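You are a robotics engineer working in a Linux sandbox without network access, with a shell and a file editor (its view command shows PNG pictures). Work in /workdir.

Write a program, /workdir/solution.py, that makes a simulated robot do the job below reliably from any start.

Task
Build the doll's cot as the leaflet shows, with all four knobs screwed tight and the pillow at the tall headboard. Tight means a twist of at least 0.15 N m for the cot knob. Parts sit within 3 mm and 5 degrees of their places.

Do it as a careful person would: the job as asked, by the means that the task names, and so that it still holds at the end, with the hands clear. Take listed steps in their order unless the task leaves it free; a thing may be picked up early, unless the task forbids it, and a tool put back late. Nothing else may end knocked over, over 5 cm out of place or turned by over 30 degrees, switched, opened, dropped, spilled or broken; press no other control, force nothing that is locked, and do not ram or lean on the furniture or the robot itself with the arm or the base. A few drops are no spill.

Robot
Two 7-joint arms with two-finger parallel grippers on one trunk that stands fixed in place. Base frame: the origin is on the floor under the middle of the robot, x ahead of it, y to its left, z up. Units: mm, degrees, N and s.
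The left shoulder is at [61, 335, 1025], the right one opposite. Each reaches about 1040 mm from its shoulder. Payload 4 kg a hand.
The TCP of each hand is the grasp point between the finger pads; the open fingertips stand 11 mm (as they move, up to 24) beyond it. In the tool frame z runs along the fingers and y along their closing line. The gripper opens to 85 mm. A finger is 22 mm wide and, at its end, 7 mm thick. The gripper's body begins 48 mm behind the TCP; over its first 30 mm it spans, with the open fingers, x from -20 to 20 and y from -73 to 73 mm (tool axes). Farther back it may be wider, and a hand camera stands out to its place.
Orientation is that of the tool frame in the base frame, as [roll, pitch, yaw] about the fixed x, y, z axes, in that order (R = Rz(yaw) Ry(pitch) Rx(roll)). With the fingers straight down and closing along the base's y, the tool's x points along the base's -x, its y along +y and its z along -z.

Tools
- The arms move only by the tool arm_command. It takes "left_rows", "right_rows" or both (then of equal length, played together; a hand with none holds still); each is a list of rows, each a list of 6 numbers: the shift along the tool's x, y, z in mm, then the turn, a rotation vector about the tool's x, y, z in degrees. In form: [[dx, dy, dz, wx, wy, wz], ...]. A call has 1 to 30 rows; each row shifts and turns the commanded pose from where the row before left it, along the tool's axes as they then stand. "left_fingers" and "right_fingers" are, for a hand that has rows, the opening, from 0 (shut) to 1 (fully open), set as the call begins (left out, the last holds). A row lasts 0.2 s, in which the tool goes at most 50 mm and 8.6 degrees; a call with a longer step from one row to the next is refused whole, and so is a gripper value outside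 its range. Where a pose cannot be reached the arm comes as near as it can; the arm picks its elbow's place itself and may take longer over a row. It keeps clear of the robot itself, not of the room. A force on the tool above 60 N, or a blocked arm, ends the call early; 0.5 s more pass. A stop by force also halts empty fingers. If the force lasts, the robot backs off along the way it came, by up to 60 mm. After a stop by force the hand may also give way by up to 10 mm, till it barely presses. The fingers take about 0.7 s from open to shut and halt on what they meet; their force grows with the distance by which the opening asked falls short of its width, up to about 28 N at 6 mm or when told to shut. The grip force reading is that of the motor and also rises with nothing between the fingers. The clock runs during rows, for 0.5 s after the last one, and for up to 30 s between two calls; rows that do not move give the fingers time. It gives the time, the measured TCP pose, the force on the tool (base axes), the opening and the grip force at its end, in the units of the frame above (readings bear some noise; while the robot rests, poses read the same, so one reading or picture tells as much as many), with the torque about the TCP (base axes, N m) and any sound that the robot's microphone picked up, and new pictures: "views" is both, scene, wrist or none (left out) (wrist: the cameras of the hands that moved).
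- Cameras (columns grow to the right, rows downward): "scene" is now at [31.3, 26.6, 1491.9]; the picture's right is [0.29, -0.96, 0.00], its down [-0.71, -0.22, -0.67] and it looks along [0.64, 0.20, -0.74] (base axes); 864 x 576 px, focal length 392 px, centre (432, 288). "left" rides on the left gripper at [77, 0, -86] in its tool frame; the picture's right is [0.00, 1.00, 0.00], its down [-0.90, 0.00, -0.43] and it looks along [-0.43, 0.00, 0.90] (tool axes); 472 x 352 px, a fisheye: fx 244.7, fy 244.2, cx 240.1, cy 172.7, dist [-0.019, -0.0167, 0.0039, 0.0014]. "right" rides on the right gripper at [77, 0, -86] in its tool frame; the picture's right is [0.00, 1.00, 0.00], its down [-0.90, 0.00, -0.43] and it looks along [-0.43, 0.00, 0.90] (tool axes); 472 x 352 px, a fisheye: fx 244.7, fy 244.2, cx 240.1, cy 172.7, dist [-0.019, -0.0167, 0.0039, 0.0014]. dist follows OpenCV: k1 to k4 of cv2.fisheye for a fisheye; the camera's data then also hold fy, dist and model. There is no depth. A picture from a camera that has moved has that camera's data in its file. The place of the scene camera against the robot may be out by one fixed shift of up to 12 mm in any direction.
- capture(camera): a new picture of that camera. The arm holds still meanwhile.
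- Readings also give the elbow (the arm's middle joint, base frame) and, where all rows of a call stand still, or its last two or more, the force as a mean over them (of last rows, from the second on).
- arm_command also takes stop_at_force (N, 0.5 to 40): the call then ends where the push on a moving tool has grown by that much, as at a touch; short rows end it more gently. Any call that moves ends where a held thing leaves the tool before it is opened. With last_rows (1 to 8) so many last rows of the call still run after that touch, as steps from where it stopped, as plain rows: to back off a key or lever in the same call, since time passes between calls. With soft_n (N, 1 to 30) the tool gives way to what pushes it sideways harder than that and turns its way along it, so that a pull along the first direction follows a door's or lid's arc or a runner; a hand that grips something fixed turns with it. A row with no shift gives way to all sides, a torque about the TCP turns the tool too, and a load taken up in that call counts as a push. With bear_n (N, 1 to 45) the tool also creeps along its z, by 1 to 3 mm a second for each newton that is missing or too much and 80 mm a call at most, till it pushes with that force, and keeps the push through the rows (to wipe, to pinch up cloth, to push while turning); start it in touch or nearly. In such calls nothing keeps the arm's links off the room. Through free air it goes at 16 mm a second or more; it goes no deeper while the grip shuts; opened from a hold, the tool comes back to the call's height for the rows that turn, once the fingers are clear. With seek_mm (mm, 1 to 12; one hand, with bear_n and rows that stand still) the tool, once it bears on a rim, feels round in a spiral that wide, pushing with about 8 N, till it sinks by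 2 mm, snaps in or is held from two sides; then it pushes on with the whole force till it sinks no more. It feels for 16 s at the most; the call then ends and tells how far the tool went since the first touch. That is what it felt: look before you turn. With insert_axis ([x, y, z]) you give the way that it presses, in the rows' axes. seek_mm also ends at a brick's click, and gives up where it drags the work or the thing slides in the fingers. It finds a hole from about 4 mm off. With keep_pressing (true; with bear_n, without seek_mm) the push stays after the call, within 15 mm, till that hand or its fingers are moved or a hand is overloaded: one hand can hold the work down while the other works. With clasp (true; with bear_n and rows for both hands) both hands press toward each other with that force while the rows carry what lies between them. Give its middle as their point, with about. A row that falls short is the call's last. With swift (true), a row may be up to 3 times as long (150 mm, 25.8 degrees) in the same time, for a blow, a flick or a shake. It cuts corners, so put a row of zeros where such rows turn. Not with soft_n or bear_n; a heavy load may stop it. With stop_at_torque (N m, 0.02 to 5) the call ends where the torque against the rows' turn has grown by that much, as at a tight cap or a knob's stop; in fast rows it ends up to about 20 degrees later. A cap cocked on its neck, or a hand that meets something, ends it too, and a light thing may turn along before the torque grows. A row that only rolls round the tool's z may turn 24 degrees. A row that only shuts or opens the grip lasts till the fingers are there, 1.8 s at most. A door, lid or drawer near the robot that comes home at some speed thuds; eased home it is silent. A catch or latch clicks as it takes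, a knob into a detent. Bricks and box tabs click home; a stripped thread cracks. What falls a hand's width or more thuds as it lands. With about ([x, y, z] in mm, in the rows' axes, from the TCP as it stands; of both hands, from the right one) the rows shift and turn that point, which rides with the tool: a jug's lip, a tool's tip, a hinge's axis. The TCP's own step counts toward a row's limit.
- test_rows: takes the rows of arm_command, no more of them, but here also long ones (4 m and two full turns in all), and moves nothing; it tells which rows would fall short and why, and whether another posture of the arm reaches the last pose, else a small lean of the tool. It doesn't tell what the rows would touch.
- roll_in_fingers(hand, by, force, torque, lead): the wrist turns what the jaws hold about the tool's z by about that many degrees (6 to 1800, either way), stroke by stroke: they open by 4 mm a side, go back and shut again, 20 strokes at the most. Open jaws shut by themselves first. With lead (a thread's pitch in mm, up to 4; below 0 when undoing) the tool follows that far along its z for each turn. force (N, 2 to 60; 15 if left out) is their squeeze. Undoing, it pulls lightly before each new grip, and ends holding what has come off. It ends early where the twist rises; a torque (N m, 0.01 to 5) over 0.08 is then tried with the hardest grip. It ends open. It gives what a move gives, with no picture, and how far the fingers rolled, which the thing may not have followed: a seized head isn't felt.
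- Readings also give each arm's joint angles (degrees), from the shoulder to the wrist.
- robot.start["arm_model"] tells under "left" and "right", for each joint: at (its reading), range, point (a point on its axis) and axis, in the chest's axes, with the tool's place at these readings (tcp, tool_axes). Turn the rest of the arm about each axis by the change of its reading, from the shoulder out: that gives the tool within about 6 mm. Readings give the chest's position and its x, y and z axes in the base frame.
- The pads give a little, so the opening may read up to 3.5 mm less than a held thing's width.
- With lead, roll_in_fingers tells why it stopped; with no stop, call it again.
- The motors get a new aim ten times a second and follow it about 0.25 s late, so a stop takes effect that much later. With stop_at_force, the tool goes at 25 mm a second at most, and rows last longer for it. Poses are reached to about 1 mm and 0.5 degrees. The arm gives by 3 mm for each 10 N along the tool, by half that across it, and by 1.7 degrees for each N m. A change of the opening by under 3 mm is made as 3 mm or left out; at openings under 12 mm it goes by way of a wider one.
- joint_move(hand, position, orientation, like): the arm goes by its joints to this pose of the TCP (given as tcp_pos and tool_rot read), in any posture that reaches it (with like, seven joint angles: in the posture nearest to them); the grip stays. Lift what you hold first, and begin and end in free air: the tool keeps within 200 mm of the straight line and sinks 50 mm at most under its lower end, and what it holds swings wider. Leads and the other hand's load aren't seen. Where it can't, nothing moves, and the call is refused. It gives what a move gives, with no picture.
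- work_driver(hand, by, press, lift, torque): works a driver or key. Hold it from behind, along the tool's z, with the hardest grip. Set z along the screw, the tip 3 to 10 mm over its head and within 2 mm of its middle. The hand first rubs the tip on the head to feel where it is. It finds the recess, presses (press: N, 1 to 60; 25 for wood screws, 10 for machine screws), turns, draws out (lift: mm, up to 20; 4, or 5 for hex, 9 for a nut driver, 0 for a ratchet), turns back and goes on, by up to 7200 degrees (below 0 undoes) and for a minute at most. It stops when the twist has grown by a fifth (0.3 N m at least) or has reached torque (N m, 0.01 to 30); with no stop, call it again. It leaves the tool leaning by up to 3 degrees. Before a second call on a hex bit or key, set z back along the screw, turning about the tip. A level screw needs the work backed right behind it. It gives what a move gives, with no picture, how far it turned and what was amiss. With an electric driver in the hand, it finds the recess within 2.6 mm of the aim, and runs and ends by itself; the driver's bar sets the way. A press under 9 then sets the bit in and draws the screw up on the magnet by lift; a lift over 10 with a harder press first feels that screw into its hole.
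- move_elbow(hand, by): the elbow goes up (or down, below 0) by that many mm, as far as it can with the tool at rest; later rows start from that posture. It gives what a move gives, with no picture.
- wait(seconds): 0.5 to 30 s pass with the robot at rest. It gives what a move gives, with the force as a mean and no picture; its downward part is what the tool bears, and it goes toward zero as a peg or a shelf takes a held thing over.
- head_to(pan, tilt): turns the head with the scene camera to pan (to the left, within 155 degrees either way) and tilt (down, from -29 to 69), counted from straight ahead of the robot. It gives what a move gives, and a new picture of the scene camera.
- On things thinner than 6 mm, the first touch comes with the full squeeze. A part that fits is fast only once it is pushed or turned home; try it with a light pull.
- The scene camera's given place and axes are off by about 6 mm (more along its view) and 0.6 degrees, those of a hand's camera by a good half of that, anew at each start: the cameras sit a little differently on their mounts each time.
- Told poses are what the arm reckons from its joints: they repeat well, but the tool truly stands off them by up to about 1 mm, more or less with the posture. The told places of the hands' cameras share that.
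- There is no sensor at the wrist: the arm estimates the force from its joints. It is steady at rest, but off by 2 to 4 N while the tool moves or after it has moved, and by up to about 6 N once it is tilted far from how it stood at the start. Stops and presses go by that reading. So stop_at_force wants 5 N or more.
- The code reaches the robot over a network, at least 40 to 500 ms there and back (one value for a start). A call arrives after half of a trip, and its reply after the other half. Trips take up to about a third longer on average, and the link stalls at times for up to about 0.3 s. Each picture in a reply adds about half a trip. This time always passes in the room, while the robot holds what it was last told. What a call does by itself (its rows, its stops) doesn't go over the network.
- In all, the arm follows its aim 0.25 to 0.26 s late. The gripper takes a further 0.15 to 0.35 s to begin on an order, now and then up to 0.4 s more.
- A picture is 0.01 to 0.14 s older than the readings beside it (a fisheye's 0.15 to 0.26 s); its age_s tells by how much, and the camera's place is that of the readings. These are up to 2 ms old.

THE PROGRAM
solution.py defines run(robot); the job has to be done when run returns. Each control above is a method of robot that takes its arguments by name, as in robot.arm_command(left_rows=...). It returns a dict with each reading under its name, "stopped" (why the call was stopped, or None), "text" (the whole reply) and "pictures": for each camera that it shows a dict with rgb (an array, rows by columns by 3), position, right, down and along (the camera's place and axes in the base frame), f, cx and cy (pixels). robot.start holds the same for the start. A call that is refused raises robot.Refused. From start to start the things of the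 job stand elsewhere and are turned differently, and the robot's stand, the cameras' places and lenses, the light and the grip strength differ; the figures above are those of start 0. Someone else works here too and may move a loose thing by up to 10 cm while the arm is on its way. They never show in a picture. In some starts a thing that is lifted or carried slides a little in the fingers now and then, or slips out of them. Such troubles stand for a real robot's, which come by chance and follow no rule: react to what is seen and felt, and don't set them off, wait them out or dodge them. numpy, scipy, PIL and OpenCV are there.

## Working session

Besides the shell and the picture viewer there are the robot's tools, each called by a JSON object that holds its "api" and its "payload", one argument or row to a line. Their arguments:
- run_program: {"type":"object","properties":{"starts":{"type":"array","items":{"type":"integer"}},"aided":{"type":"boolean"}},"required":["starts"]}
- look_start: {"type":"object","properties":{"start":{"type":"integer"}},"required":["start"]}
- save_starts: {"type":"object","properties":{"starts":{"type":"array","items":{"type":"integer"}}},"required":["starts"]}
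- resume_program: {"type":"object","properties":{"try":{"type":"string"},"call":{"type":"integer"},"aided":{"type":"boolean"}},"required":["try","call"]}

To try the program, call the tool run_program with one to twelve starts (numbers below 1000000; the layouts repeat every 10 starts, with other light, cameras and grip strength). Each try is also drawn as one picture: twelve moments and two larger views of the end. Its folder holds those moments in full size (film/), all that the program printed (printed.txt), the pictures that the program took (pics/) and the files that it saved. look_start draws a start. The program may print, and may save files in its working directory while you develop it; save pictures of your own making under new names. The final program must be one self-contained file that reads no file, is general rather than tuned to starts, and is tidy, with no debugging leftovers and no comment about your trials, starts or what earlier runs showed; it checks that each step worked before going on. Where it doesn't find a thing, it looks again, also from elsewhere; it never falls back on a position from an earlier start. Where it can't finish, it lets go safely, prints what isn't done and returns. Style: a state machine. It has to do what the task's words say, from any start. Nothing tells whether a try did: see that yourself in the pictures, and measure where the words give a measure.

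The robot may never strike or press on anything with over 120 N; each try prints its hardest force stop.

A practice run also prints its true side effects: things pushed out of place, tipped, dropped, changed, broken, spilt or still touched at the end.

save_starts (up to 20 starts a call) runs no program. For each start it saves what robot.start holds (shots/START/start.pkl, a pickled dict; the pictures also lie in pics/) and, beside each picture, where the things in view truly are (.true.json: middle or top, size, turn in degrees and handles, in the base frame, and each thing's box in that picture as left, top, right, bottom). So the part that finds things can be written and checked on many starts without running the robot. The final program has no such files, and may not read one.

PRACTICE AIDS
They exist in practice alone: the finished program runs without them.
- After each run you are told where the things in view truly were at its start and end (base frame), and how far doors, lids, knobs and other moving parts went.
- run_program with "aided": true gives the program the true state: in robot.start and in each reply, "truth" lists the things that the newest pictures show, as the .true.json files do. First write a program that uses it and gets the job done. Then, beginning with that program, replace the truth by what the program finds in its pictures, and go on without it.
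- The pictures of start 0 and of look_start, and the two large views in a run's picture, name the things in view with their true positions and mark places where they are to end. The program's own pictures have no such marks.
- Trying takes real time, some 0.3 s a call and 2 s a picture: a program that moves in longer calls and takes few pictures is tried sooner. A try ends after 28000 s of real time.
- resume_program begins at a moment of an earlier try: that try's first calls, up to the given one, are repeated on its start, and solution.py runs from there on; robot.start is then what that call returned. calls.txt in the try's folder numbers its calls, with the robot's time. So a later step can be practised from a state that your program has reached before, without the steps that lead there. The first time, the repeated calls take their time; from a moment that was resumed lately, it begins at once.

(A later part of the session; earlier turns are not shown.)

```bash
cd /workdir && cat src/00_geometry.py src/10_parts.py src/20_vision.py
```

```text
"""Builds the doll's spindle cot: boards, spindles, rails, knobs and pillow, in the leaflet's order.

Units are mm, degrees, N and N m. Poses are 4 x 4 matrices in the robot's base frame.
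"""
from collections import Counter
from contextlib import suppress
from copy import copy
from functools import cached_property
from itertools import chain

import cv2
import numpy as np
from scipy.spatial.transform import Rotation


class Trouble(Exception):
    """A step has not worked; the state machine lets go, looks again and repeats it."""


# ---------------------------------------------------------------- poses

UP = np.array([0.0, 0.0, 1.0])


def norm(v):
    return np.linalg.norm(v, axis=-1)


def unit(v):
    v = np.asarray(v, float)
    return v / (norm(v)[..., None] + 1e-12)


def sin(a):
    return np.sin(np.radians(a))


def cos(a):
    return np.cos(np.radians(a))


def wrap(a, period=360.0):
    return (a + period / 2) % period - period / 2


def heading(v):
    return np.degrees(np.arctan2(v[1], v[0]))


def angle(a, b):
    return np.degrees(np.arctan2(norm(np.cross(a, b)), np.dot(a, b)))


def frame(p=(0, 0, 0), R=np.eye(3)):
    T = np.eye(4)
    T[:3, :3], T[:3, 3] = R, p
    return T


def shift(x=0.0, y=0.0, z=0.0):
    return frame((x, y, z))


def turn(x=0.0, y=0.0, z=0.0):
    return frame(R=Rotation.from_rotvec([x, y, z], degrees=True).as_matrix())


def twist(v):
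    return shift(*v[:3]) @ turn(*v[3:])


def untwist(T):
    return np.r_[T[:3, 3], Rotation.from_matrix(T[:3, :3]).as_rotvec(degrees=True)]


def inv(T):
    return frame(-T[:3, :3].T @ T[:3, 3], T[:3, :3].T)


def at(T):
    return T[:3, 3].copy()


def yaw_of(T):
    return heading(T[:3, 0])


def place(T, points):
    return np.asarray(points, float) @ T[:3, :3].T + T[:3, 3]


def flat(x, y, z, yaw=0.0):
    return shift(x, y, z) @ turn(z=yaw)


def down(p, yaw=0.0):
    """The tool upright at p, with its camera's side toward yaw."""
    return flat(*p, yaw) @ turn(x=180)


def aimed(p, z, x):
    z = unit(z)
    y = unit(np.cross(z, x))
    return frame(p, np.c_[np.cross(y, z), y, z])


def apart(A, B):
    """How far two poses or points lie apart, seen from above."""
    a, b = (at(T) if np.ndim(T) == 2 else np.asarray(T) for T in (A, B))
    return norm(a[:2] - b[:2])


def like(T, other, period):
    """Of the poses that a symmetric part has at T, the one turned most like the other pose."""
    return T @ turn(z=period * round((yaw_of(other) - yaw_of(T)) / period))


# ---------------------------------------------------------------- the kit's parts

POST_X, ROW_Y = 122.0, 66.0            # the base's corner holes, from its middle
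SPINDLE_X = (-72.0, -24.0, 24.0, 72.0)
ALONG_ROW = (-POST_X,) + SPINDLE_X + (POST_X,)
PLATE_TOP = 32.0                       # over the table
MATTRESS_TOP = 16.0                    # this and the next three: over the plate
POST_TOP = 85.0
STUD_TOP = 108.0
RAIL_TOP = 100.0
DOWEL, PIN = 12.0, 9.0                 # the pegs of a board and of a spindle
BALL, BALL_UP = 12.0, 16.0             # a knob's radius, and its middle over its foot
THREAD, PITCH = 5.7, 1.0               # how far a knob screws down, in all and with each turn
PILLOW_X = -83.0


def along(a, b, pitch):
    a, b = np.asarray(a, float), np.asarray(b, float)
    n = max(1, round(norm(b - a) / pitch))
    return a + (np.arange(n)[:, None] + 0.5) / n * (b - a)


def edge(a, b, face, other, pitch):
    """Rows of a point on the edge, its direction and the normals of the two faces that meet there."""
    return [[*p, *unit(np.subtract(b, a)), *face, *other] for p in along(a, b, pitch)]


def oblong(x, y, cx=0.0, cy=0.0):
    return np.array([[-x, -y], [x, -y], [x, y], [-x, y]]) + [cx, cy]


def circle(radius, corners=8):
    a = np.arange(corners) * 360 / corners
    return radius * np.c_[cos(a), sin(a)]


class Solid:
    """A convex prism over a polygon that runs anticlockwise."""

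    def __init__(self, colour, polygon, low, high, pitch=6.0):
        self.colour, self.polygon = colour, polygon
        ends = np.roll(polygon, -1, 0)
        outs = unit(np.cross(np.c_[ends - polygon, np.zeros(len(ends))], UP))
        self.normals = np.r_[outs, [UP, -UP]]
        self.limits = np.r_[(outs[:, :2] * polygon).sum(1), high, -low]
        rows = []
        for a, b, out, before in zip(polygon, ends, outs, np.roll(outs, 1, 0)):
            rows += edge([*a, low], [*b, low], out, -UP, pitch) + edge([*a, high], [*b, high], out, UP, pitch)
            rows += edge([*a, low], [*a, high], out, before, pitch)
        self.edges = np.reshape(rows, (-1, 4, 3))

    def moved(self, T):
        other = copy(self)
        other.normals, other.edges = self.normals @ T[:3, :3].T, self.edges @ T[:3, :3].T
        other.limits = self.limits + other.normals @ at(T)
        other.edges[:, 0] += at(T)
        return other


def first_hit(solids, eye, points):
    """Where the ray from eye through each point first meets a solid: 1 is at the point, inf is nowhere."""
    first = np.full(len(points), np.inf)
    for solid in solids:
        slope = (points - eye) @ solid.normals.T + 1e-9
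        t = (solid.limits - solid.normals @ eye) / slope
        enter, leave = np.where(slope < 0, t, -np.inf).max(1), np.where(slope > 0, t, np.inf).min(1)
        first = np.where((enter < leave) & (enter > 0), np.minimum(first, enter), first)
    return first


class Part:
    """A kind of part: its colour, solids and holes, and how high its frame lies when it lies on the table."""

    def __init__(self, name, colour, solids, height, holes=(), period=180):
        self.name, self.colour, self.solids, self.height, self.period = name, colour, solids, height, period
        self.holes = np.array(holes, float).reshape(-1, 3)
        self.plan = [solid.polygon for solid in solids if solid.colour == colour]

    def placed(self, T):
        return [solid.moved(T) for solid in self.solids]

    def outline(self, eye):
        """Points of the outline as seen from eye, with its direction and its outward normal there."""
        p, way, face, other = np.vstack([s.edges for s in self.solids if s.colour == self.colour]).swapaxes(0, 1)
        sight = unit(eye - p)
        out = unit(np.cross(way, sight))
        out *= np.sign((out * (face + other)).sum(1))[:, None]
        rim = ((face * sight).sum(1) > 0) != ((other * sight).sum(1) > 0)
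        p, way, out = p[rim], way[rim], out[rim]
        free = np.isinf(first_hit(self.solids, eye, p + 0.7 * out)) & np.isinf(first_hit(self.solids, eye, p + 3 * out))
        free &= first_hit([s for s in self.solids if s.colour != self.colour], eye, p - 2 * out) > 1
        return p[free], way[free], out[free]


class Ball(Part):
    def outline(self, eye):
        """All of the ball's rim but its lowest quarter, where the collar shows."""
        F = aimed((0, 0, 0), eye, UP + [1e-3, 0, 0])
        out = place(F, np.c_[circle(1, 48), np.zeros(48)][np.abs(np.arange(48) - 24) > 6])
        return out * BALL / np.sqrt(1 - (BALL / norm(eye)) ** 2), np.cross(F[:3, 2], out) / 2, out


class Cushion(Part):
    def outline(self, eye):
        p, way, out = super().outline(eye)
        straight = (np.abs(p[:, 0]) < 33) | (np.abs(p[:, 1]) < 12)
        return p[straight], way[straight], out[straight]


class Board(Part):
    """Its frame: x across, y up the posts from their feet, z out of the face that is to look inward."""

    def __init__(self, name, end, shoulder, spring, top):
        a = np.arange(0, 181, 12.0)
        crown = np.r_[[[50, shoulder - 1]], np.c_[50 * cos(a), spring + (top - spring) * sin(a)], [[-50, shoulder - 1]]]
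        solids = [Solid("white", crown, -4, 4), Solid("white", oblong(58, shoulder / 2 - 6, 0, shoulder / 2 + 6), -4, 4)]
        for x in (-ROW_Y, ROW_Y):
            solids += [Solid("white", oblong(8, POST_TOP / 2, x, POST_TOP / 2), -8, 8, 4.0),
                       Solid("wood", oblong(4, DOWEL / 2, x, -DOWEL / 2), -4, 4),
                       Solid("steel", oblong(2.5, 12, x, STUD_TOP - 12), -2.5, 2.5)]
        super().__init__(name, "white", solids, 8.0, period=360)
        self.end, self.top = end, top
        self.seat = aimed((end * POST_X, 0, 0), (-end, 0, 0), (0, -end, 0))

    def outline(self, eye):
        """Seen edge on, only the outer edge of the near post's top tells where the board is."""
        if abs(eye[2]) > 20:
            return super().outline(eye)
        z, side = np.r_[-6.2:-4.2:8j, 4.2:6.2:8j], np.sign(eye[0])
        p, way = np.c_[0 * z + side * (ROW_Y + 7.6), 0 * z + POST_TOP - 0.4, z], np.tile(UP, (len(z), 1))
        return p, way / 4, unit(np.cross(eye - p, way)) * side


class Spindle(Part):
    """Its frame lies in the under side of the lower collar, whose near rim is what is seen of it in the hand."""

    def outline(self, eye):
        a = heading(eye) + np.arange(-75, 76, 12.5)
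        radial, way = np.c_[cos(a), sin(a), 0 * a], np.c_[-sin(a), cos(a), 0 * a]
        p = 5.8 * radial + 0.3 * UP
        out = unit(np.cross(way, eye - p))
        return p, way / 4, out * np.sign((out * radial).sum(1))[:, None]


class Pads(Part):
    """The two edges of each wide open pad that stand out darkest, in the tool's frame."""

    def outline(self, eye):
        rows = []
        for y in (-42.55, 42.55):
            rows += edge([-10.6, y, -14], [-10.6, y, 8], [-1, 0, 0], [0, 0, 0], 2.0)
            rows += edge([-8, y, 10.6], [7, y, 10.6], [0, 0, 1], [0, 0, 0], 2.0)
        p, way, face, _ = np.split(np.array(rows), 4, axis=1)
        out = unit(np.cross(way, eye - p))
        return p, way / 2, out * np.sign((out * face).sum(1))[:, None]


# The base's frame lies on its plate, with x toward the footboard.
BASE = Part("base", "white", [Solid("white", oblong(134, 78), -14, 0), Solid("blue", oblong(107, 53), 0, MATTRESS_TOP - 1)],
            PLATE_TOP, [(x, y, 0) for y in (-ROW_Y, ROW_Y) for x in ALONG_ROW])
MATTRESS = Part("mattress", "blue", BASE.solids[1:], PLATE_TOP + MATTRESS_TOP)
RAIL = Part("rail", "white", [Solid("white", oblong(131, 8), -7.5, 7.5)], 7.5, [(x, 0, 7.5) for x in ALONG_ROW])
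FOOTBOARD = Board("footboard", 1, 63.0, 63.0, 85.0)
HEADBOARD = Board("headboard", -1, 80.0, 103.0, 125.0)
SPINDLE = Spindle("spindle", "wood", [Solid("wood", circle(6.2), 0, POST_TOP, 12.0), Solid("wood", circle(3, 4), -PIN, POST_TOP + PIN, 12.0)], 6.0)
FALLEN = Part("fallen spindle", "wood", [Solid("wood", oblong(POST_TOP / 2, 5.5), -3, 3), Solid("wood", oblong(51, 2.5), -1.5, 1.5)], 6.0)
RACK = Part("rack", "brown", [Solid("brown", oblong(78, 36), -16, 0)], 16.0)
RACK_HOLES = [(x, y, 0) for x in (-60, -20, 20, 60) for y in (-20, 20)]
PILLOW = Cushion("pillow", "yellow", [Solid("yellow", oblong(42, 21), -6, 6, 4.0)], 11.0)
KNOB = Ball("knob", "pink", [Solid("pink", circle(BALL, 12), -BALL, BALL)], BALL_UP, period=1)
COLLAR = Solid("pink", circle(8, 12), -BALL_UP, 0)
PADS = Pads("pads", "dark", [], 0.0)


# ---------------------------------------------------------------- seeing

# For each colour: weights on red, green and blue (each over the table's) and the least step in hue that is an edge.
TINTS = {"white": ((0.55, -1, 0.45), 0.06), "pink": ((1, -1, 0), 0.2), "yellow": ((1, 0, -1), 0.15),
         "brown": ((1, -1, 0), 0.15), "wood": ((1, 0, -1), 0.15), "dark": ((0, -1, 0), 0.2), "light": ((0, 1, 0), 0.2)}
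CELL = 2.0


class View:
    """One picture and the pose of the camera that took it."""

    def __init__(self, picture, pose):
        self.rgb, self.pose = np.asarray(picture["rgb"]), pose
        self.focal = np.array([picture["f"], picture["fy"]], float)
        self.centre = np.array([picture["cx"], picture["cy"]], float)
        self.dist = picture["dist"]

    @property
    def eye(self):
        return at(self.pose)

    def within(self, T):
        """The same picture, with the camera's pose given in the frame T."""
        other = copy(self)
        other.pose = inv(T) @ self.pose
        return other

    def bulge(self, t):
        return 1 + sum(k * t ** (2 * i + 2) for i, k in enumerate(self.dist))

    def project(self, points):
        q = (np.asarray(points, float) - self.eye) @ self.pose[:3, :3]
        r = norm(q[..., :2]) + 1e-9
        t = np.minimum(np.arctan2(r, q[..., 2]), 1.5)
        return q[..., :2] * (t * self.bulge(t) / r)[..., None] * self.focal + self.centre

    def ray(self, pixels):
        m = (np.asarray(pixels, float) - self.centre) / self.focal
        t = r = norm(m)[..., None] + 1e-9
        for _ in range(8):
            t = r / self.bulge(t)
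        return np.concatenate([m * np.sin(t) / r, np.cos(t)], -1) @ self.pose[:3, :3].T

    def hit(self, pixels, z):
        ray = self.ray(pixels)
        return self.eye + ray * (z - self.eye[2]) / ray[..., 2:]

    def sample(self, image, points):
        uv = self.project(points).astype(np.float32)
        grid = uv.reshape(-1, uv.shape[-2], 2)
        return cv2.remap(image.astype(np.float32), grid, None, cv2.INTER_LINEAR).reshape(uv.shape[:-1] + image.shape[2:])

    @cached_property
    def levels(self):
        """Each channel over that of the green table, which takes out the light and the colour cast."""
        soft = cv2.blur(self.rgb.astype(np.float32), (5, 5))
        red, green, blue = np.moveaxis(soft, 2, 0)
        table = (green > 1.02 * red) & (green > 1.1 * blue) & (green > 70) & (green < 250)
        if table.sum() < 300:
            raise Trouble("the table is not in view")
        return (self.rgb + np.float32(1)) / np.median(soft[table], axis=0)

    @cached_property
    def masks(self):
        red, green, blue = np.moveaxis(np.log(cv2.GaussianBlur(self.levels, (0, 0), 0.8)), 2, 0)
        a, b = red - green, blue - green
        dark = (np.maximum(red, green) < -0.8).astype(np.uint8)
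        dark = cv2.morphologyEx(dark, cv2.MORPH_OPEN, np.ones((7, 7), np.uint8))
        return {"clear": cv2.dilate(dark, np.ones((7, 7), np.uint8)) == 0,
                "table": np.hypot(a, b) < 0.09,
                "white": (a + b > 0.15) & (b > 0) & (a < 0.33) & (green > -0.25),
                "blue": (b - a > 0.12) & (b > 0.15) & (green > -0.1),
                "pink": (a > 0.36) & (b > 0.08),
                "yellow": (a - b > 0.22) & (a < 0.32) & (green > -0.05),
                "wood": (a - b > 0.24) & (a > 0.15) & (b < -0.03) & (green > -0.25),
                "brown": (a > 0.2) & (a - b > 0.3) & (green < 0.05)}

    @cached_property
    def spots(self):
        """The middles of small dark holes in bright faces."""
        grey = self.levels.mean(2)
        face = cv2.morphologyEx(grey, cv2.MORPH_CLOSE, cv2.getStructuringElement(cv2.MORPH_ELLIPSE, (21, 21)))
        depth = 1 - grey / face
        count, labels, boxes, _ = cv2.connectedComponentsWithStats(((depth > 0.33) & (face > 0.85)).astype(np.uint8))
        found = [(-99.0, -99.0)]
        for i in range(1, count):
            x, y, w, h, area = boxes[i]
            if area < 4 or max(w, h) > 19 or area < 0.5 * w * h or min(x, y) < 1:
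                continue
            box = np.s_[y - 1:y + h + 1, x - 1:x + w + 1]
            weight = cv2.dilate((labels[box] == i).astype(np.uint8), np.ones((3, 3), np.uint8)) * np.clip(depth[box] - 0.1, 0, 0.35)
            found.append((np.indices(weight.shape)[::-1] * weight).sum((1, 2)) / weight.sum() + [x - 1, y - 1])
        return np.array(found)

    def holes(self, points, reach):
        """For holes expected at these points: which are seen within reach, and at what pixels."""
        gaps = norm(self.project(points)[:, None] - self.spots)
        return gaps.min(1) < reach * self.focal[0] / norm(points - self.eye), self.spots[gaps.argmin(1)]

    def steps(self, colour, points, ways, outs, reach):
        """How far along outs the colour ends (NaN where it does not), and which points can be seen at all.

        The step in hue, which shading leaves alone, picks the edge; the step in tint places it exactly.
        White fades into the table on upright faces and into the floor; such an edge counts as not seen.
        """
        weights, least = TINTS[colour]
        pixel = np.median(norm(points - self.eye)) / self.focal[0]
        s = np.arange(-np.ceil(2 * reach / pixel) - 5, np.ceil(2 * reach / pixel) + 6) * pixel / 2
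        lines = points[:, None] + outs[:, None] * s[:, None]
        clear = self.sample(self.masks["clear"] | (colour == "dark"), lines)[:, 4:-4] > 0.99
        levels = np.mean([self.sample(self.levels, lines + k * ways[:, None]) for k in (-1.5, 0, 1.5)], axis=0)
        tint = levels @ weights
        hue = tint if colour in ("dark", "light") else tint / np.maximum(levels.mean(2), 0.3)
        total = np.cumsum(np.pad([hue, tint], ((0, 0), (0, 0), (1, 0))), axis=2)
        hue, tint = ((total[..., 4:-5] - total[..., :-9]) - (total[..., 9:] - total[..., 5:-4])) / 4
        s, rows = s[4:-4], np.arange(len(points))
        rough = (hue * clear * (1 - 0.4 * (s / s[-1]) ** 2)).argmax(1)
        best = np.where(np.abs(np.arange(len(s)) - rough[:, None]) < 3, tint, -9)[:, 1:-1].argmax(1) + 1
        before, peak, after = (tint[rows, best + k] for k in (-1, 0, 1))
        bend = np.minimum(before - 2 * peak + after, -1e-6)
        offset = s[best] + np.clip((before - after) / (2 * bend), -1, 1) * pixel / 2
        found = (hue[rows, rough] > least) & clear[rows, best]
        inside, outside, floor = (self.sample(self.masks[name], points + k * pixel * outs) > 0.5
                                  for name, k in (("white", -7), ("white", 3), ("brown", 4)))
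        faint = (colour == "white") & (floor | inside & ~outside)
        return np.where(found, offset, np.nan), clear[:, len(s) // 2] & (found | ~faint)

    def plan(self, image, low, high, z):
        """The image as seen from straight above, on the level z: rows run along x, columns along y."""
        x, y = np.meshgrid(np.arange(low[0], high[0], CELL), np.arange(low[1], high[1], CELL), indexing="ij")
        return self.sample(image, np.stack([x, y, 0 * x + z], -1))

    def search(self, part, low, high, z, count=1):
        """The best matches of the part's plan with its middle between low and high, as (score, pose)."""
        half = int(max(norm(p).max() for p in part.plan) / CELL) + 8
        low, high = np.subtract(low, half * CELL), np.add(high, (half + 1) * CELL)
        plan = self.plan(np.where(self.masks[part.colour], 1.0, -1.0) * self.masks["clear"], low, high, z)
        yaws = np.arange(0, part.period, 3.0 if part is RAIL else 6.0)
        scores = []
        for yaw in yaws:
            inside = drawn(part, yaw, half)
            gap = cv2.distanceTransform(1 - inside, cv2.DIST_L2, 3) * CELL
            ring = (gap > 5) & (gap < 13)
            scores.append(cv2.matchTemplate(plan, np.float32(inside / inside.sum() - ring / ring.sum()) / 2, cv2.TM_CCORR))
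        best, which = np.max(scores, axis=0), np.argmax(scores, axis=0)
        found = []
        for _ in range(count):
            i, j = np.unravel_index(best.argmax(), best.shape)
            yaw = yaws[which[i, j]]
            found.append((best[i, j], flat(*(low + CELL * (np.array([i, j]) + half)), z, yaw)))
            taken = cv2.dilate(drawn(part, yaw, half), np.ones((7, 7), np.uint8))
            wide = np.pad(best, half)
            wide[i:i + 2 * half + 1, j:j + 2 * half + 1][taken > 0] = -1
            best = wide[half:-half, half:-half]
        return found


def knob_axis(views, middle, around):
    """The way that a knob's crown points, from where its collar stands out of the ball and where its dark hole shows."""
    poses = [flat(*middle, yaw) @ turn(x=-tilt) for tilt in (0, *range(70, 180, 8)) for yaw in range(0, 360, 6 if tilt else 360)]
    axes, scores = np.array(poses)[:, :3, 2], np.zeros(len(poses))
    others = [solid for solid in around if solid.colour == "pink"]
    for view in views:
        facing = aimed(middle, view.eye - middle, (1, 0.3, 0.2))
        ring = np.vstack([circle(radius, 60) for radius in np.arange(BALL + 1, BALL + 7)])
        ring, holes = place(facing, np.c_[ring, np.zeros(len(ring))]), middle - BALL_UP * axes
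        shown = [view.sample(view.masks["clear"], p) * (first_hit(around, view.eye, p) > 1) * np.isinf(first_hit(others, view.eye, p))
                 for p in (ring, holes)]
        pink = (2 * view.sample(view.masks["pink"], ring) - 1) * shown[0]
        scores += [pink @ np.isfinite(first_hit([COLLAR.moved(T)], view.eye, ring)) for T in poses]
        red = view.sample(view.levels[..., 0], holes)
        scores += 60 * shown[1] * np.maximum(-axes @ facing[:3, 2], 0) * (0.7 - red / np.percentile(red, 70))
    return axes[scores.argmax()]


def drawn(part, yaw, half):
    image = np.zeros((2 * half + 1, 2 * half + 1), np.uint8)
    for polygon in part.plan:
        cells = polygon @ turn(z=yaw)[:2, :2].T / CELL + half
        cv2.fillPoly(image, [np.int32(cells[:, ::-1] * 16)], 1, shift=4)
    return image


def fit(views, part, pose, free=(0, 1, 5), around=(), reaches=(8, 5, 3, 2, 2), cue=None):
    """Moves the pose, along the free ones of its own six ways, till the part's outline and holes meet the pictures.

    around are other solids, which may hide it. Gives the pose and the share of the outline in view that lies on an edge.
    """
    free, support = list(free), 0.0
    alike = [solid for solid in around if solid.colour in (part.colour, "blue" if part.colour == "white" else None)]
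    for reach in reaches:
        rows, visible = [np.zeros((0, 8))], 0
        for view in views:
            R, eye = pose[:3, :3], place(inv(pose), view.eye)
            p, way, out = part.outline(eye)
            shown = np.isinf(first_hit(alike, view.eye, place(pose, p + 3 * out)))
            for side in (-2, 2):
                shown &= first_hit(around, view.eye, place(pose, p + side * out)) > 0.98
            if shown.any():
                p, way, out = p[shown], way[shown], out[shown]
                gap, clear = view.steps(cue or part.colour, place(pose, p), way @ R.T, out @ R.T, reach)
                visible += clear.sum()
                rows.append(np.c_[p, out, gap, 0.3 + 0.4 * norm(p - eye) / view.focal[0]][~np.isnan(gap)])
            if len(part.holes):
                seen, spots = view.holes(place(pose, part.holes), reach)
                for hole, ray in zip(part.holes[seen], view.ray(spots[seen]) @ R):
                    rows.append([[*hole, *a, a @ (eye - hole), 0.25] for a in aimed(hole, ray, (1, 0.3, 0.2))[:3, :2].T])
                    visible += 2
        rows = np.vstack(rows)
        if len(rows) < 8:
            return pose, 0.0
        p, out, gap, noise = rows[:, :3], rows[:, 3:6], rows[:, 6], rows[:, 7]
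        A = np.c_[out, np.radians(np.cross(p, out))][:, free]
        step = np.zeros(6)
        for spread in (reach, reach / 2, 1, 1):
            miss = (gap - A @ step[free]) / noise
            weight = 1 / noise ** 2 / (1 + (miss / max(spread, 1)) ** 2)
            step[free] = np.linalg.solve(A.T * weight @ A + 0.01 * np.eye(len(free)), A.T * weight @ gap)
        pose = pose @ twist(step)
        support = (np.abs(gap - A @ step[free]) < 0.5 + 2 * noise).sum() / max(visible, 12)
    return pose, support
```

```bash
cd /workdir && cat src/30_arm.py src/40_job.py
```

```text
# ---------------------------------------------------------------- moving

STILL = [[0.0] * 6]
MOUNT = aimed((77, 0, -86), (-0.43, 0, 0.9028), (0, 1, 0))   # the hand's camera, in the tool's frame
SIGHT = np.array([-sin(10), 0.0, cos(10)])   # the middle of what the fingers leave free of its picture
TIP = 23.5                              # shut fingertips, beyond the TCP
UPPER_ARM, FOREARM, HAND = 420.8, 314.4, 309.3
MIRROR = np.diag([1.0, -1.0, 1.0, 1.0])


class Link:
    """The robot, with its newest readings."""

    def __init__(self, robot):
        self.robot, self.readings = robot, robot.start

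    def call(self, name, **arguments):
        try:
            reply = getattr(self.robot, name)(**arguments)
        except self.robot.Refused as why:
            raise Trouble(f"{name} was refused: {why}")
        if "t" in reply:
            self.readings = reply
        return reply


class Arm:
    def __init__(self, link, side):
        self.link, self.side = link, side
        self.sign = 1 if side == "left" else -1
        self.shoulder = np.array([60.0, 330.0 * self.sign, 1025.0])
        self.mount = MOUNT
        self.load = self.held = None   # the part in the fingers, and its pose in the tool's frame
        self.width = 0.0               # the opening that it was gripped with

    def read(self, name):
        return self.link.readings[f"{self.side}_{name}"]

    @property
    def pose(self):
        return frame(self.read("tcp_pos"), Rotation.from_euler("xyz", self.read("tool_rot"), degrees=True).as_matrix())

    @property
    def opening(self):
        return self.read("opening")

    def stretch(self, T):
        return norm(place(T, [0, 0, -HAND]) - self.shoulder)

    def joints(self, T):
        """The joint angles for this pose with the elbow up."""
        wrist = place(T, [0, 0, -HAND]) - self.shoulder
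        if self.sign < 0:
            T, wrist = MIRROR @ T @ MIRROR, wrist * [1, -1, 1]
        way, span = unit(wrist), np.clip(norm(wrist), 240, 734)
        near = (UPPER_ARM ** 2 - FOREARM ** 2 + span ** 2) / (2 * span)
        upper = way * near + unit(UP - way * way[2]) * np.sqrt(UPPER_ARM ** 2 - near ** 2)
        fore = unit(way * span - upper)
        hinge, bend = unit(np.cross(UP, way)), np.cross(fore, T[:3, 2])
        return [-heading(way), angle(UP, upper), 0.0, angle(upper, fore),
                heading([bend @ hinge, bend @ np.cross(fore, hinge)]), angle(fore, T[:3, 2]),
                heading([-bend @ T[:3, 1], -bend @ T[:3, 0]])]

    def reaches(self, T, span=695):
        joints = self.joints(T)
        return self.stretch(T) < span and 12 < joints[5] < 108 and abs(joints[6]) < 165

    def rows(self, rows, fingers=None, **options):
        """Plays the rows; gives why they were stopped, if they were."""
        if fingers is not None:
            options[f"{self.side}_fingers"] = float(np.clip(fingers / 85, 0, 1))
        for i in range(0, len(rows), 30):
            options[f"{self.side}_rows"] = np.array(rows[i:i + 30], float).tolist()
            stopped = self.link.call("arm_command", **options)["stopped"]
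            if stopped:
                return stopped

    def path(self, A, B, step=48.0):
        """Rows along the straight line from A to B; the hand rolls the way that its last joint allows."""
        swing = unit(np.cross(A[:3, 2], B[:3, 2])) * angle(A[:3, 2], B[:3, 2])
        roll = untwist(inv(turn(*swing) @ A) @ B)[5]

        def poses(n):
            return [frame(at(A) + k * (at(B) - at(A)), (turn(*swing * k) @ A @ turn(z=roll * k))[:3, :3])
                    for k in np.linspace(0, 1, n + 1)]

        if abs(roll) > 30:
            last = np.unwrap([self.read("joint angles")[6]] + [self.joints(T)[6] for T in poses(12)], period=360)[-1]
            if abs(last) > 185:
                roll -= 360 * np.sign(last) * self.sign
        line = poses(int(max(norm(at(B) - at(A)) / step, np.hypot(norm(swing), roll) / 8.4)) + 1)
        return [untwist(inv(a) @ b) for a, b in zip(line, line[1:])]

    def move(self, *poses, fingers=None, step=48.0, rest=0):
        """Through free air, by way of these poses."""
        rows, last = [], self.pose
        for T in poses:
            rows += self.path(last, T, step) + STILL
            last = T
        stopped = self.rows(rows[:-1] + STILL * rest, fingers)
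        if stopped:
            raise Trouble(f"the {self.side} hand was stopped: {stopped}")
        if norm(at(self.pose) - at(last)) > 20:
            raise Trouble(f"the {self.side} hand did not get there")

    def settle(self, T, within=0.4):
        """Comes to T as exactly as the joints' friction lets it."""
        for _ in range(5):
            miss = untwist(inv(self.pose) @ T)
            if norm(miss[:3]) < within and norm(miss[3:]) < 0.7 * within:
                break
            self.move(T if norm(miss[:3]) > 2 else self.pose @ twist(0.65 * miss), rest=1)

    def slide(self, way, step=48.0, **options):
        """Shifts the commanded pose by way, given in the base frame."""
        n = int(norm(np.asarray(way, float)) / step) + 1
        return self.rows([np.r_[np.asarray(way) @ self.pose[:3, :3] / n, 0, 0, 0]] * n, **options)

    def feel(self, way, force=8, step=4.0):
        """Goes that way till it touches; tells whether it did."""
        goal = at(self.pose) + way
        if self.slide(way, step, stop_at_force=force):
            return True
        short = (goal - at(self.pose)) @ unit(way)
        if short > 2.5:
            self.slide(-short * unit(way))
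        return short > 2.5

    def shake(self, sink):
        """Takes the load round in shrinking circles as it sinks, which leads it onto its pegs or off them."""
        k = np.linspace(0, 1, 31)
        r = np.interp(k, (0, 0.04, 0.3, 0.97, 1), (0, 4.5, 4.5, 1.8, 0))
        self.rows(np.diff([r * cos(1440 * k), r * sin(1440 * k), sink * np.minimum(1, 4 * k), 0 * k, 0 * k, 0.13 * r * sin(2000 * k)]).T)

    def roll(self, by, fingers=None, push=0.0, step=20.0):
        """Rolls about the fingers' axis, once they have come to their opening."""
        n = int(np.ceil(abs(by) / step))
        stopped = self.rows(STILL * (0 if fingers is None else 4) + [[0, 0, push / n, 0, 0, by / n]] * n, fingers)
        if stopped:
            raise Trouble(f"the {self.side} hand was stopped: {stopped}")

    def grip(self, width):
        self.rows(STILL, width)

    def hold(self, part, held):
        self.load, self.held, self.width = part, held, self.opening

    def let_go(self, width):
        self.load = self.held = None
        self.grip(width)

    def carried(self, T):
        return self.load.placed(T @ self.held) if self.load else []

    def holds(self, width, slack=2.5):
        return abs(self.opening - width) < slack and self.read("grasp_force") > 10

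    def swing(self, T):
        """By the joints to T, with the elbow up again."""
        self.link.call("joint_move", hand=self.side, position=at(T).tolist(), like=[float(j) for j in self.joints(T)],
                       orientation=Rotation.from_matrix(T[:3, :3]).as_euler("xyz", degrees=True).tolist())

    def viewpoint(self, target, distance, yaw=0.0, least=0):
        """The most upright pose in reach from which the camera sees the target from that distance."""
        out = unit((np.asarray(target, float) - self.shoulder) * [1, 1, 0])
        for lean in range(least, 65, 5):
            T = aimed((0, 0, 0), out * sin(lean) - UP * cos(lean), (cos(yaw), sin(yaw), 0))
            T[:3, 3] = target - place(T, at(MOUNT) + distance * SIGHT)
            if self.stretch(T) < 680:
                break
        return T

    def view(self):
        reply = self.link.call("arm_command", views="wrist", **{f"{self.side}_rows": STILL})
        return View(reply["pictures"][self.side], self.pose @ self.mount)


def room(T, opening, points):
    """How far the hand at T stays from these points; below 0, how deep they lie in it."""
    tip = TIP - 13 * (opening / 85) ** 2.5
    boxes = np.array([[-11, 11, opening / 2 + 11, tip - 38, tip], [-20, 20, opening / 2 + 30, tip - 55, tip - 30],
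                      [-20, 20, 73, -90, tip - 55], [0, 110, 50, -140, -65]])
    x, y, z = place(inv(T), points).T[:, :, None]
    blocks = [np.maximum(boxes[:, 0] - x, x - boxes[:, 1]), np.abs(y) - boxes[:, 2], np.maximum(boxes[:, 3] - z, z - boxes[:, 4])]
    wrist = [np.hypot(x, y) - 56, z + 81, -300 - z]
    outside = np.concatenate([blocks, wrist], axis=2)
    return (np.linalg.norm(np.maximum(outside, 0), axis=0) + np.minimum(outside.max(0), 0)).min(initial=99.0)


# ---------------------------------------------------------------- finding and handling things

BENCH_LOW, BENCH_HIGH = (490, -230), (940, 680)   # where the kit is looked for
OVERVIEWS = ((730, 390, 520, 0), (730, 10, 520, 0),   # points of the table, and from how far and what side it is seen
             (720, 130, 400, -35), (680, -80, 400, 35), (720, 290, 400, 35), (720, 540, 400, -35))
WIDTHS = {RAIL: (16, 28), KNOB: (24, 40), PILLOW: (44, 62), FALLEN: (11, 42),   # where it is gripped, and of the open fingers
          FOOTBOARD: (16, 34), HEADBOARD: (16, 34)}
CLEAR = 172.0   # nothing of the kit stands higher than this over the table


class Bench:
    """The two arms and what is known of the things on the table."""

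    def __init__(self, robot):
        self.link = Link(robot)
        self.left, self.right = Arm(self.link, "left"), Arm(self.link, "right")
        self.table = 740.0
        self.loose = {part: [] for part in WIDTHS}
        self.lost = None       # the kind of part that has just left the fingers
        self.dropped = set()   # all kinds that ever have
        self.rack = self.cot = None
        self.racked = list(RACK_HOLES)
        self.blocked = []   # poses that a hand could not get to
        self.boards, self.spindles, self.rails, self.knobs = [], [], [], []

    def nearer(self, point):
        return self.left if point[1] > 100 else self.right

    def other(self, arm):
        return self.right if arm is self.left else self.left

    def level(self, part):
        return self.table + part.height

    # ------------------------------------------------------------ getting about

    def home(self, arm):
        T = down((440, 470 if arm is self.left else -330, 1080))
        if norm(at(arm.pose) - at(T)) > 10:
            if arm.pose[2, 3] < self.table + 240:
                arm.move(self.raised(arm, shift(z=self.table + 250 - arm.pose[2, 3]) @ arm.pose))
            arm.swing(T)

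    def raised(self, arm, T):
        """T lifted till the fingers and their load are over all that stands on the table, and drawn into reach."""
        low = min([T[2, 3] - TIP] + [solid.edges[:, 0, 2].min() for solid in arm.carried(T)])
        T = shift(z=max(0.0, self.table + CLEAR - low)) @ T
        while arm.stretch(T) > 715:
            T = shift(*3 * unit((arm.shoulder - at(T)) * [1, 1, 0])) @ T
        return T

    def travel(self, arm, T, fingers=None):
        """To T, over the top of all that stands on the table."""
        here = arm.pose
        if apart(here, T) < 12 and norm(untwist(inv(here) @ T)[3:]) < 10:
            arm.move(T, fingers=fingers)
        elif fingers is None or abs(fingers - arm.opening) < 3:
            arm.move(self.raised(arm, here), self.raised(arm, T), T)
        else:
            arm.move(self.raised(arm, here))
            arm.move(self.raised(arm, T), T, fingers=fingers)

    def built(self):
        """The cot as far as it is built."""
        solids, taken = list(BASE.solids), list(self.spindles)
        holes = [(x, y, RAIL_TOP) for y in self.rails for x in SPINDLE_X]
        for board in self.boards:
            solids += board.placed(board.seat)
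            taken += [(board.end * POST_X, y) for y in (-ROW_Y, ROW_Y)]
        for x, y in self.spindles:
            solids += SPINDLE.placed(shift(x, y))
        for y in self.rails:
            solids += RAIL.placed(shift(0, y, RAIL_TOP - RAIL.height))
        for x, y in self.knobs:
            solids += KNOB.placed(shift(x, y, RAIL_TOP + BALL_UP))
        cot = Part("cot", "white", solids, PLATE_TOP, holes + [hole for hole in BASE.holes if tuple(hole[:2]) not in taken])
        cot.plan = BASE.plan
        return cot

    def standing(self, but=None):
        """The solids of all that is known to be on the table, but for the thing at that pose."""
        things = [(part, T) for part, poses in self.loose.items() for T in poses]
        if self.rack is not None:
            things += [(RACK, self.rack)] + [(SPINDLE, self.rack @ shift(*hole)) for hole in self.racked]
        if self.cot is not None:
            things.append((self.built(), self.cot))
        return [solid for part, T in things if T is not but for solid in part.placed(T)]

    def clutter(self, but=None):
        return np.vstack([solid.edges[:, 0] for solid in self.standing(but)])

    def scene(self, but=None):
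        """The same with what is in the hands, but for the thing at that pose or in that hand."""
        return self.standing(but) + [solid for arm in (self.left, self.right) if arm is not but for solid in arm.carried(arm.pose)]

    # ------------------------------------------------------------ looking

    def spot(self, views, part, low=BENCH_LOW, high=BENCH_HIGH, count=1, ground=0.0):
        """Up to count poses of this kind of part, the surest first; ground is how high over the table it rests."""
        found = []
        for view in views:
            for score, T in view.search(part, low, high, self.level(part) + ground, count + 1):
                if score > 0.45:
                    T, support = fit([view], part, T)
                    if support > 0.45:
                        found.append((score * min(support, 1), T))
        poses = []
        for _, T in sorted(found, key=lambda f: -f[0]):
            if all(np.abs(place(inv(P), at(T))[:2] / np.abs(part.plan[0]).max(0)).max() > 1.4 for P in poses):
                poses.append(T)
        return poses[:count]

    def look(self, arm, target, distance, yaw=0.0, lean=0, fingers=None):
        self.home(self.other(arm))
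        self.travel(arm, arm.viewpoint(np.r_[target[:2], self.table], distance, yaw, lean), fingers=fingers)
        return arm.view()

    def overview(self, x, y, distance, yaw):
        return self.look(self.left if y > 200 else self.right, (x, y), distance, yaw, 25, 85)

    def seek(self, views, part, count):
        """Poses of so many parts of this kind in the views, to which it adds others till they are found."""
        while len(views) < 2 or len(poses := self.spot(views, part, count=count)) < count:
            if len(views) == len(OVERVIEWS):
                raise Trouble(f"a {part.name} is not found")
            views.append(self.overview(*OVERVIEWS[len(views)]))
        return poses

    def find(self, part, near):
        """Looks for the part round where it was last seen, from one side after another, and then all over the table."""
        known, middle = self.scene(but=near), at(near)[:2]
        close = ((self.look(self.nearer(middle), middle, 280 + reach, yaw, fingers=85), reach)
                 for yaw, reach in ((0, 130), (-70, 130), (70, 200), (0, 350)))
        for view, reach in chain(close, ((self.overview(*stand), 500) for stand in OVERVIEWS)):
            for ground in (0.0, MATTRESS.height):
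                for T in self.spot([view], part, middle - reach, middle + reach, 4, ground):
                    if first_hit(known, view.eye, at(T)[None])[0] > 1 and self.in_cot(T) == (ground > 0):
                        return like(T, near, part.period)
        raise Trouble(f"the {part.name} is not found")

    def in_cot(self, pose):
        return (np.abs(place(inv(self.cot), at(pose))[:2]) < [POST_X, ROW_Y]).all()

    def tilt_of(self, part, index):
        """How far a rail or a knob lies tipped, seen from three sides. A knob's pose gets its y toward the crown."""
        pose = self.loose[part][index] = self.find(part, self.loose[part][index])
        views = [self.look(self.nearer(at(pose)), at(pose)[:2] + aside, 300) for aside in circle(100, 3)]
        around = self.scene(but=pose)
        if part is RAIL:
            return 90 * (max(view.holes(place(pose, RAIL.holes), 4)[0].sum() for view in views) < 3)
        middle = at(fit(views, KNOB, pose, (0, 1, 2), around)[0])
        axis = knob_axis(views, middle, around)
        self.note('knob axis', middle, round(angle(axis, UP)), round(heading(axis)))
        self.loose[part][index] = flat(*middle, heading(axis) - 90)
        return round(angle(axis, UP))

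    def find_cot(self, arm):
        cot, around = self.built(), self.scene(but=self.cot)
        for yaw in (0, -70, 70):
            view = self.look(arm, at(self.cot), 420, yaw)
            rough = view.search(MATTRESS, at(self.cot)[:2] - 140, at(self.cot)[:2] + 140, self.level(MATTRESS))[0][1]
            guesses = [like(rough, self.cot, 180) @ shift(x, y, -MATTRESS_TOP) for x in (-24, -12, 0, 12, 24) for y in (-9, 0, 9)]
            T, support = max((fit([view], cot, T, around=around) for T in guesses + [self.cot]), key=lambda f: f[1])
            if support > 0.62:
                self.cot = T
                return
        raise Trouble("the cot is not found")

    def check_cot(self, arm, view):
        """Measures the cot anew; tells whether it still stood where it was thought to."""
        T, support = fit([view], self.built(), self.cot, around=self.scene(but=self.cot))
        if support < 0.6 or apart(T, self.cot) > 9:
            self.find_cot(arm)
            return False
        moved, self.cot = untwist(inv(self.cot) @ T), T
        return norm(moved[:2]) < 4 and abs(moved[5]) < 1.5

    def hover(self, arm, goal, fingers=None):
        """Brings the hand to a pose given in the cot's frame, and measures the cot from there."""
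        for _ in range(4):
            self.travel(arm, self.cot @ goal, fingers)
            view = arm.view()
            if self.check_cot(arm, view):
                return view
        raise Trouble("the cot does not stay where it was seen")

    def in_hand(self, arm, view, free, **options):
        """Measures anew how the load sits in the hand; tells whether it was seen."""
        pose, support = fit([view], arm.load, arm.pose @ arm.held, free, self.scene(but=arm), **options)
        self.note(arm.load.name, 'in hand', untwist(inv(arm.pose @ arm.held) @ pose), round(support, 2))
        if support > 0.4:
            arm.held = inv(arm.pose) @ pose
        return support > 0.4

    def free_spot(self, view, part, pose, wish):
        """The pose nearest to wish where the part, now at pose, would lie on bare table with room for the fingers round it."""
        half = int((norm(part.plan[0]).max() + 26) / CELL) + 2
        gap = cv2.distanceTransform(1 - drawn(part, yaw_of(wish), half), cv2.DIST_L2, 3) * CELL
        low = at(wish)[:2] - 150 - half * CELL
        bare = view.plan(view.masks["table"] & view.masks["clear"], low, at(wish)[:2] + 150 + half * CELL, self.table)
        own = place(pose, np.c_[part.plan[0] + 8 * np.sign(part.plan[0]), np.zeros(len(part.plan[0]))])
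        cv2.fillPoly(bare, [np.int32((own[:, :2] - low)[:, ::-1] / CELL)], 1)
        for margin in (26, 18):
            spots = low + CELL * (half + np.argwhere(cv2.matchTemplate(1 - bare, np.float32(gap <= margin), cv2.TM_CCORR) < 4))
            for x, y in spots[np.argsort(norm(spots - at(wish)[:2]))][::5]:
                if self.left.stretch(down((x, y, self.table + 30))) < 690:
                    return flat(x, y, self.level(part), yaw_of(wish))
        raise Trouble(f"there is no free place for the {part.name}")

    # ------------------------------------------------------------ taking and putting down

    def best_grasp(self, arm, part, pose, grasps, least=-2.0):
        """Of (cost, tool pose in the part's frame), the one in reach that suits best and has at least that much room."""
        points, best = self.clutter(but=pose), None
        points = points[norm(points - at(pose)) < 250]
        for cost, G in grasps:
            T = pose @ G
            if arm.reaches(T, 705) and arm.reaches(T @ shift(z=-60), 715):
                gap = min(12, *(room(T @ shift(z=-back), WIDTHS[part][1], points) for back in (0, 28, 55)))
                gap -= 10 * sum(norm(untwist(inv(B) @ T)) < 35 for B in self.blocked)
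                cost += -6 * gap + 0.3 * max(0, arm.stretch(T) - 670) + abs(arm.joints(T)[6]) / 30
                if gap >= least and (best is None or cost < best[0]):
                    best = cost, G

    def take(self, arm, part, index, grasps):
        """Takes a loose part off the table, after a last look from close by."""
        poses, (width, opening) = self.loose[part], WIDTHS[part]
        for _ in range(4):
            self.home(self.other(arm))
            G = self.best_grasp(arm, part, poses[index], grasps)
            if G is None:
                raise Trouble(f"the {part.name} is out of the {arm.side} hand's reach")
            self.travel(arm, poses[index] @ G @ shift(z=-55), fingers=opening)
            T, support = fit([arm.view()], part, poses[index], around=self.scene(but=poses[index]))
            if support < 0.55 or apart(T, poses[index]) > 9:
                poses[index] = self.find(part, poses[index])
                continue
            poses[index] = T
            break
        else:
            raise Trouble(f"the {part.name} does not stay where it was seen")
        goal = T @ G
        arm.move(goal @ shift(z=-28))
        arm.settle(goal @ shift(z=-28), 0.6)
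        if arm.feel(at(goal) - at(arm.pose), 9) and norm(at(goal) - at(arm.pose)) > 2.5:
            self.blocked.append(goal)
            arm.move(goal @ shift(z=-55))
            raise Trouble(f"the fingers met something over the {part.name}")
        arm.settle(goal, 0.7)
        arm.grip(0)
        if not arm.holds(width, 3 + width / 10):
            arm.grip(opening)
            arm.move(goal @ shift(z=-55))
            raise Trouble(f"the {part.name} is not between the fingers")
        poses.pop(index)
        self.blocked.clear()
        arm.hold(part, inv(arm.pose) @ T)
        arm.held[1, 3] = inv(G)[1, 3]
        self.lift(arm)

    def lift(self, arm):
        """Lifts what has just been gripped, gently at first, and sets it back if the grip gives way."""
        start, force = arm.pose, arm.read("grasp_force")
        for T, step in ((shift(z=28) @ start, 15), (self.raised(arm, start), 48)):
            arm.move(T, step=step)
            if not arm.holds(arm.width) or arm.read("grasp_force") < 0.85 * force:
                if abs(arm.opening - arm.width) < 2.5:
                    arm.move(shift(z=14) @ start)
                    arm.feel(at(start) - at(arm.pose), 6)
                self.lose(arm)
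                raise Trouble("the grip does not hold")

    def lose(self, arm):
        """Opens the fingers, and notes what they held as loose where it was last."""
        part, T = arm.load, arm.pose @ arm.held
        self.note('LOST', part.name, at(T))
        arm.let_go(arm.width + 14)
        if part is SPINDLE:
            self.racked += [hole for hole in RACK_HOLES if norm(place(self.rack, hole) - at(T)) < 7]
        else:
            self.loose[part].append(flat(*at(T)[:2], self.level(part), yaw_of(T)))
            self.dropped.add(part)
            self.lost = part

    def put_down(self, arm, pose):
        part, goal = arm.load, pose @ inv(arm.held)
        unsure = part in self.dropped
        self.travel(arm, shift(z=30 if unsure else 12) @ goal)
        arm.feel(at(goal) - at(arm.pose) - (7 if unsure else 0.5) * UP, 7, 2.0)
        arm.let_go(arm.opening + 16)
        arm.move(arm.pose @ shift(z=-50))
        self.loose[part].append(pose)
```

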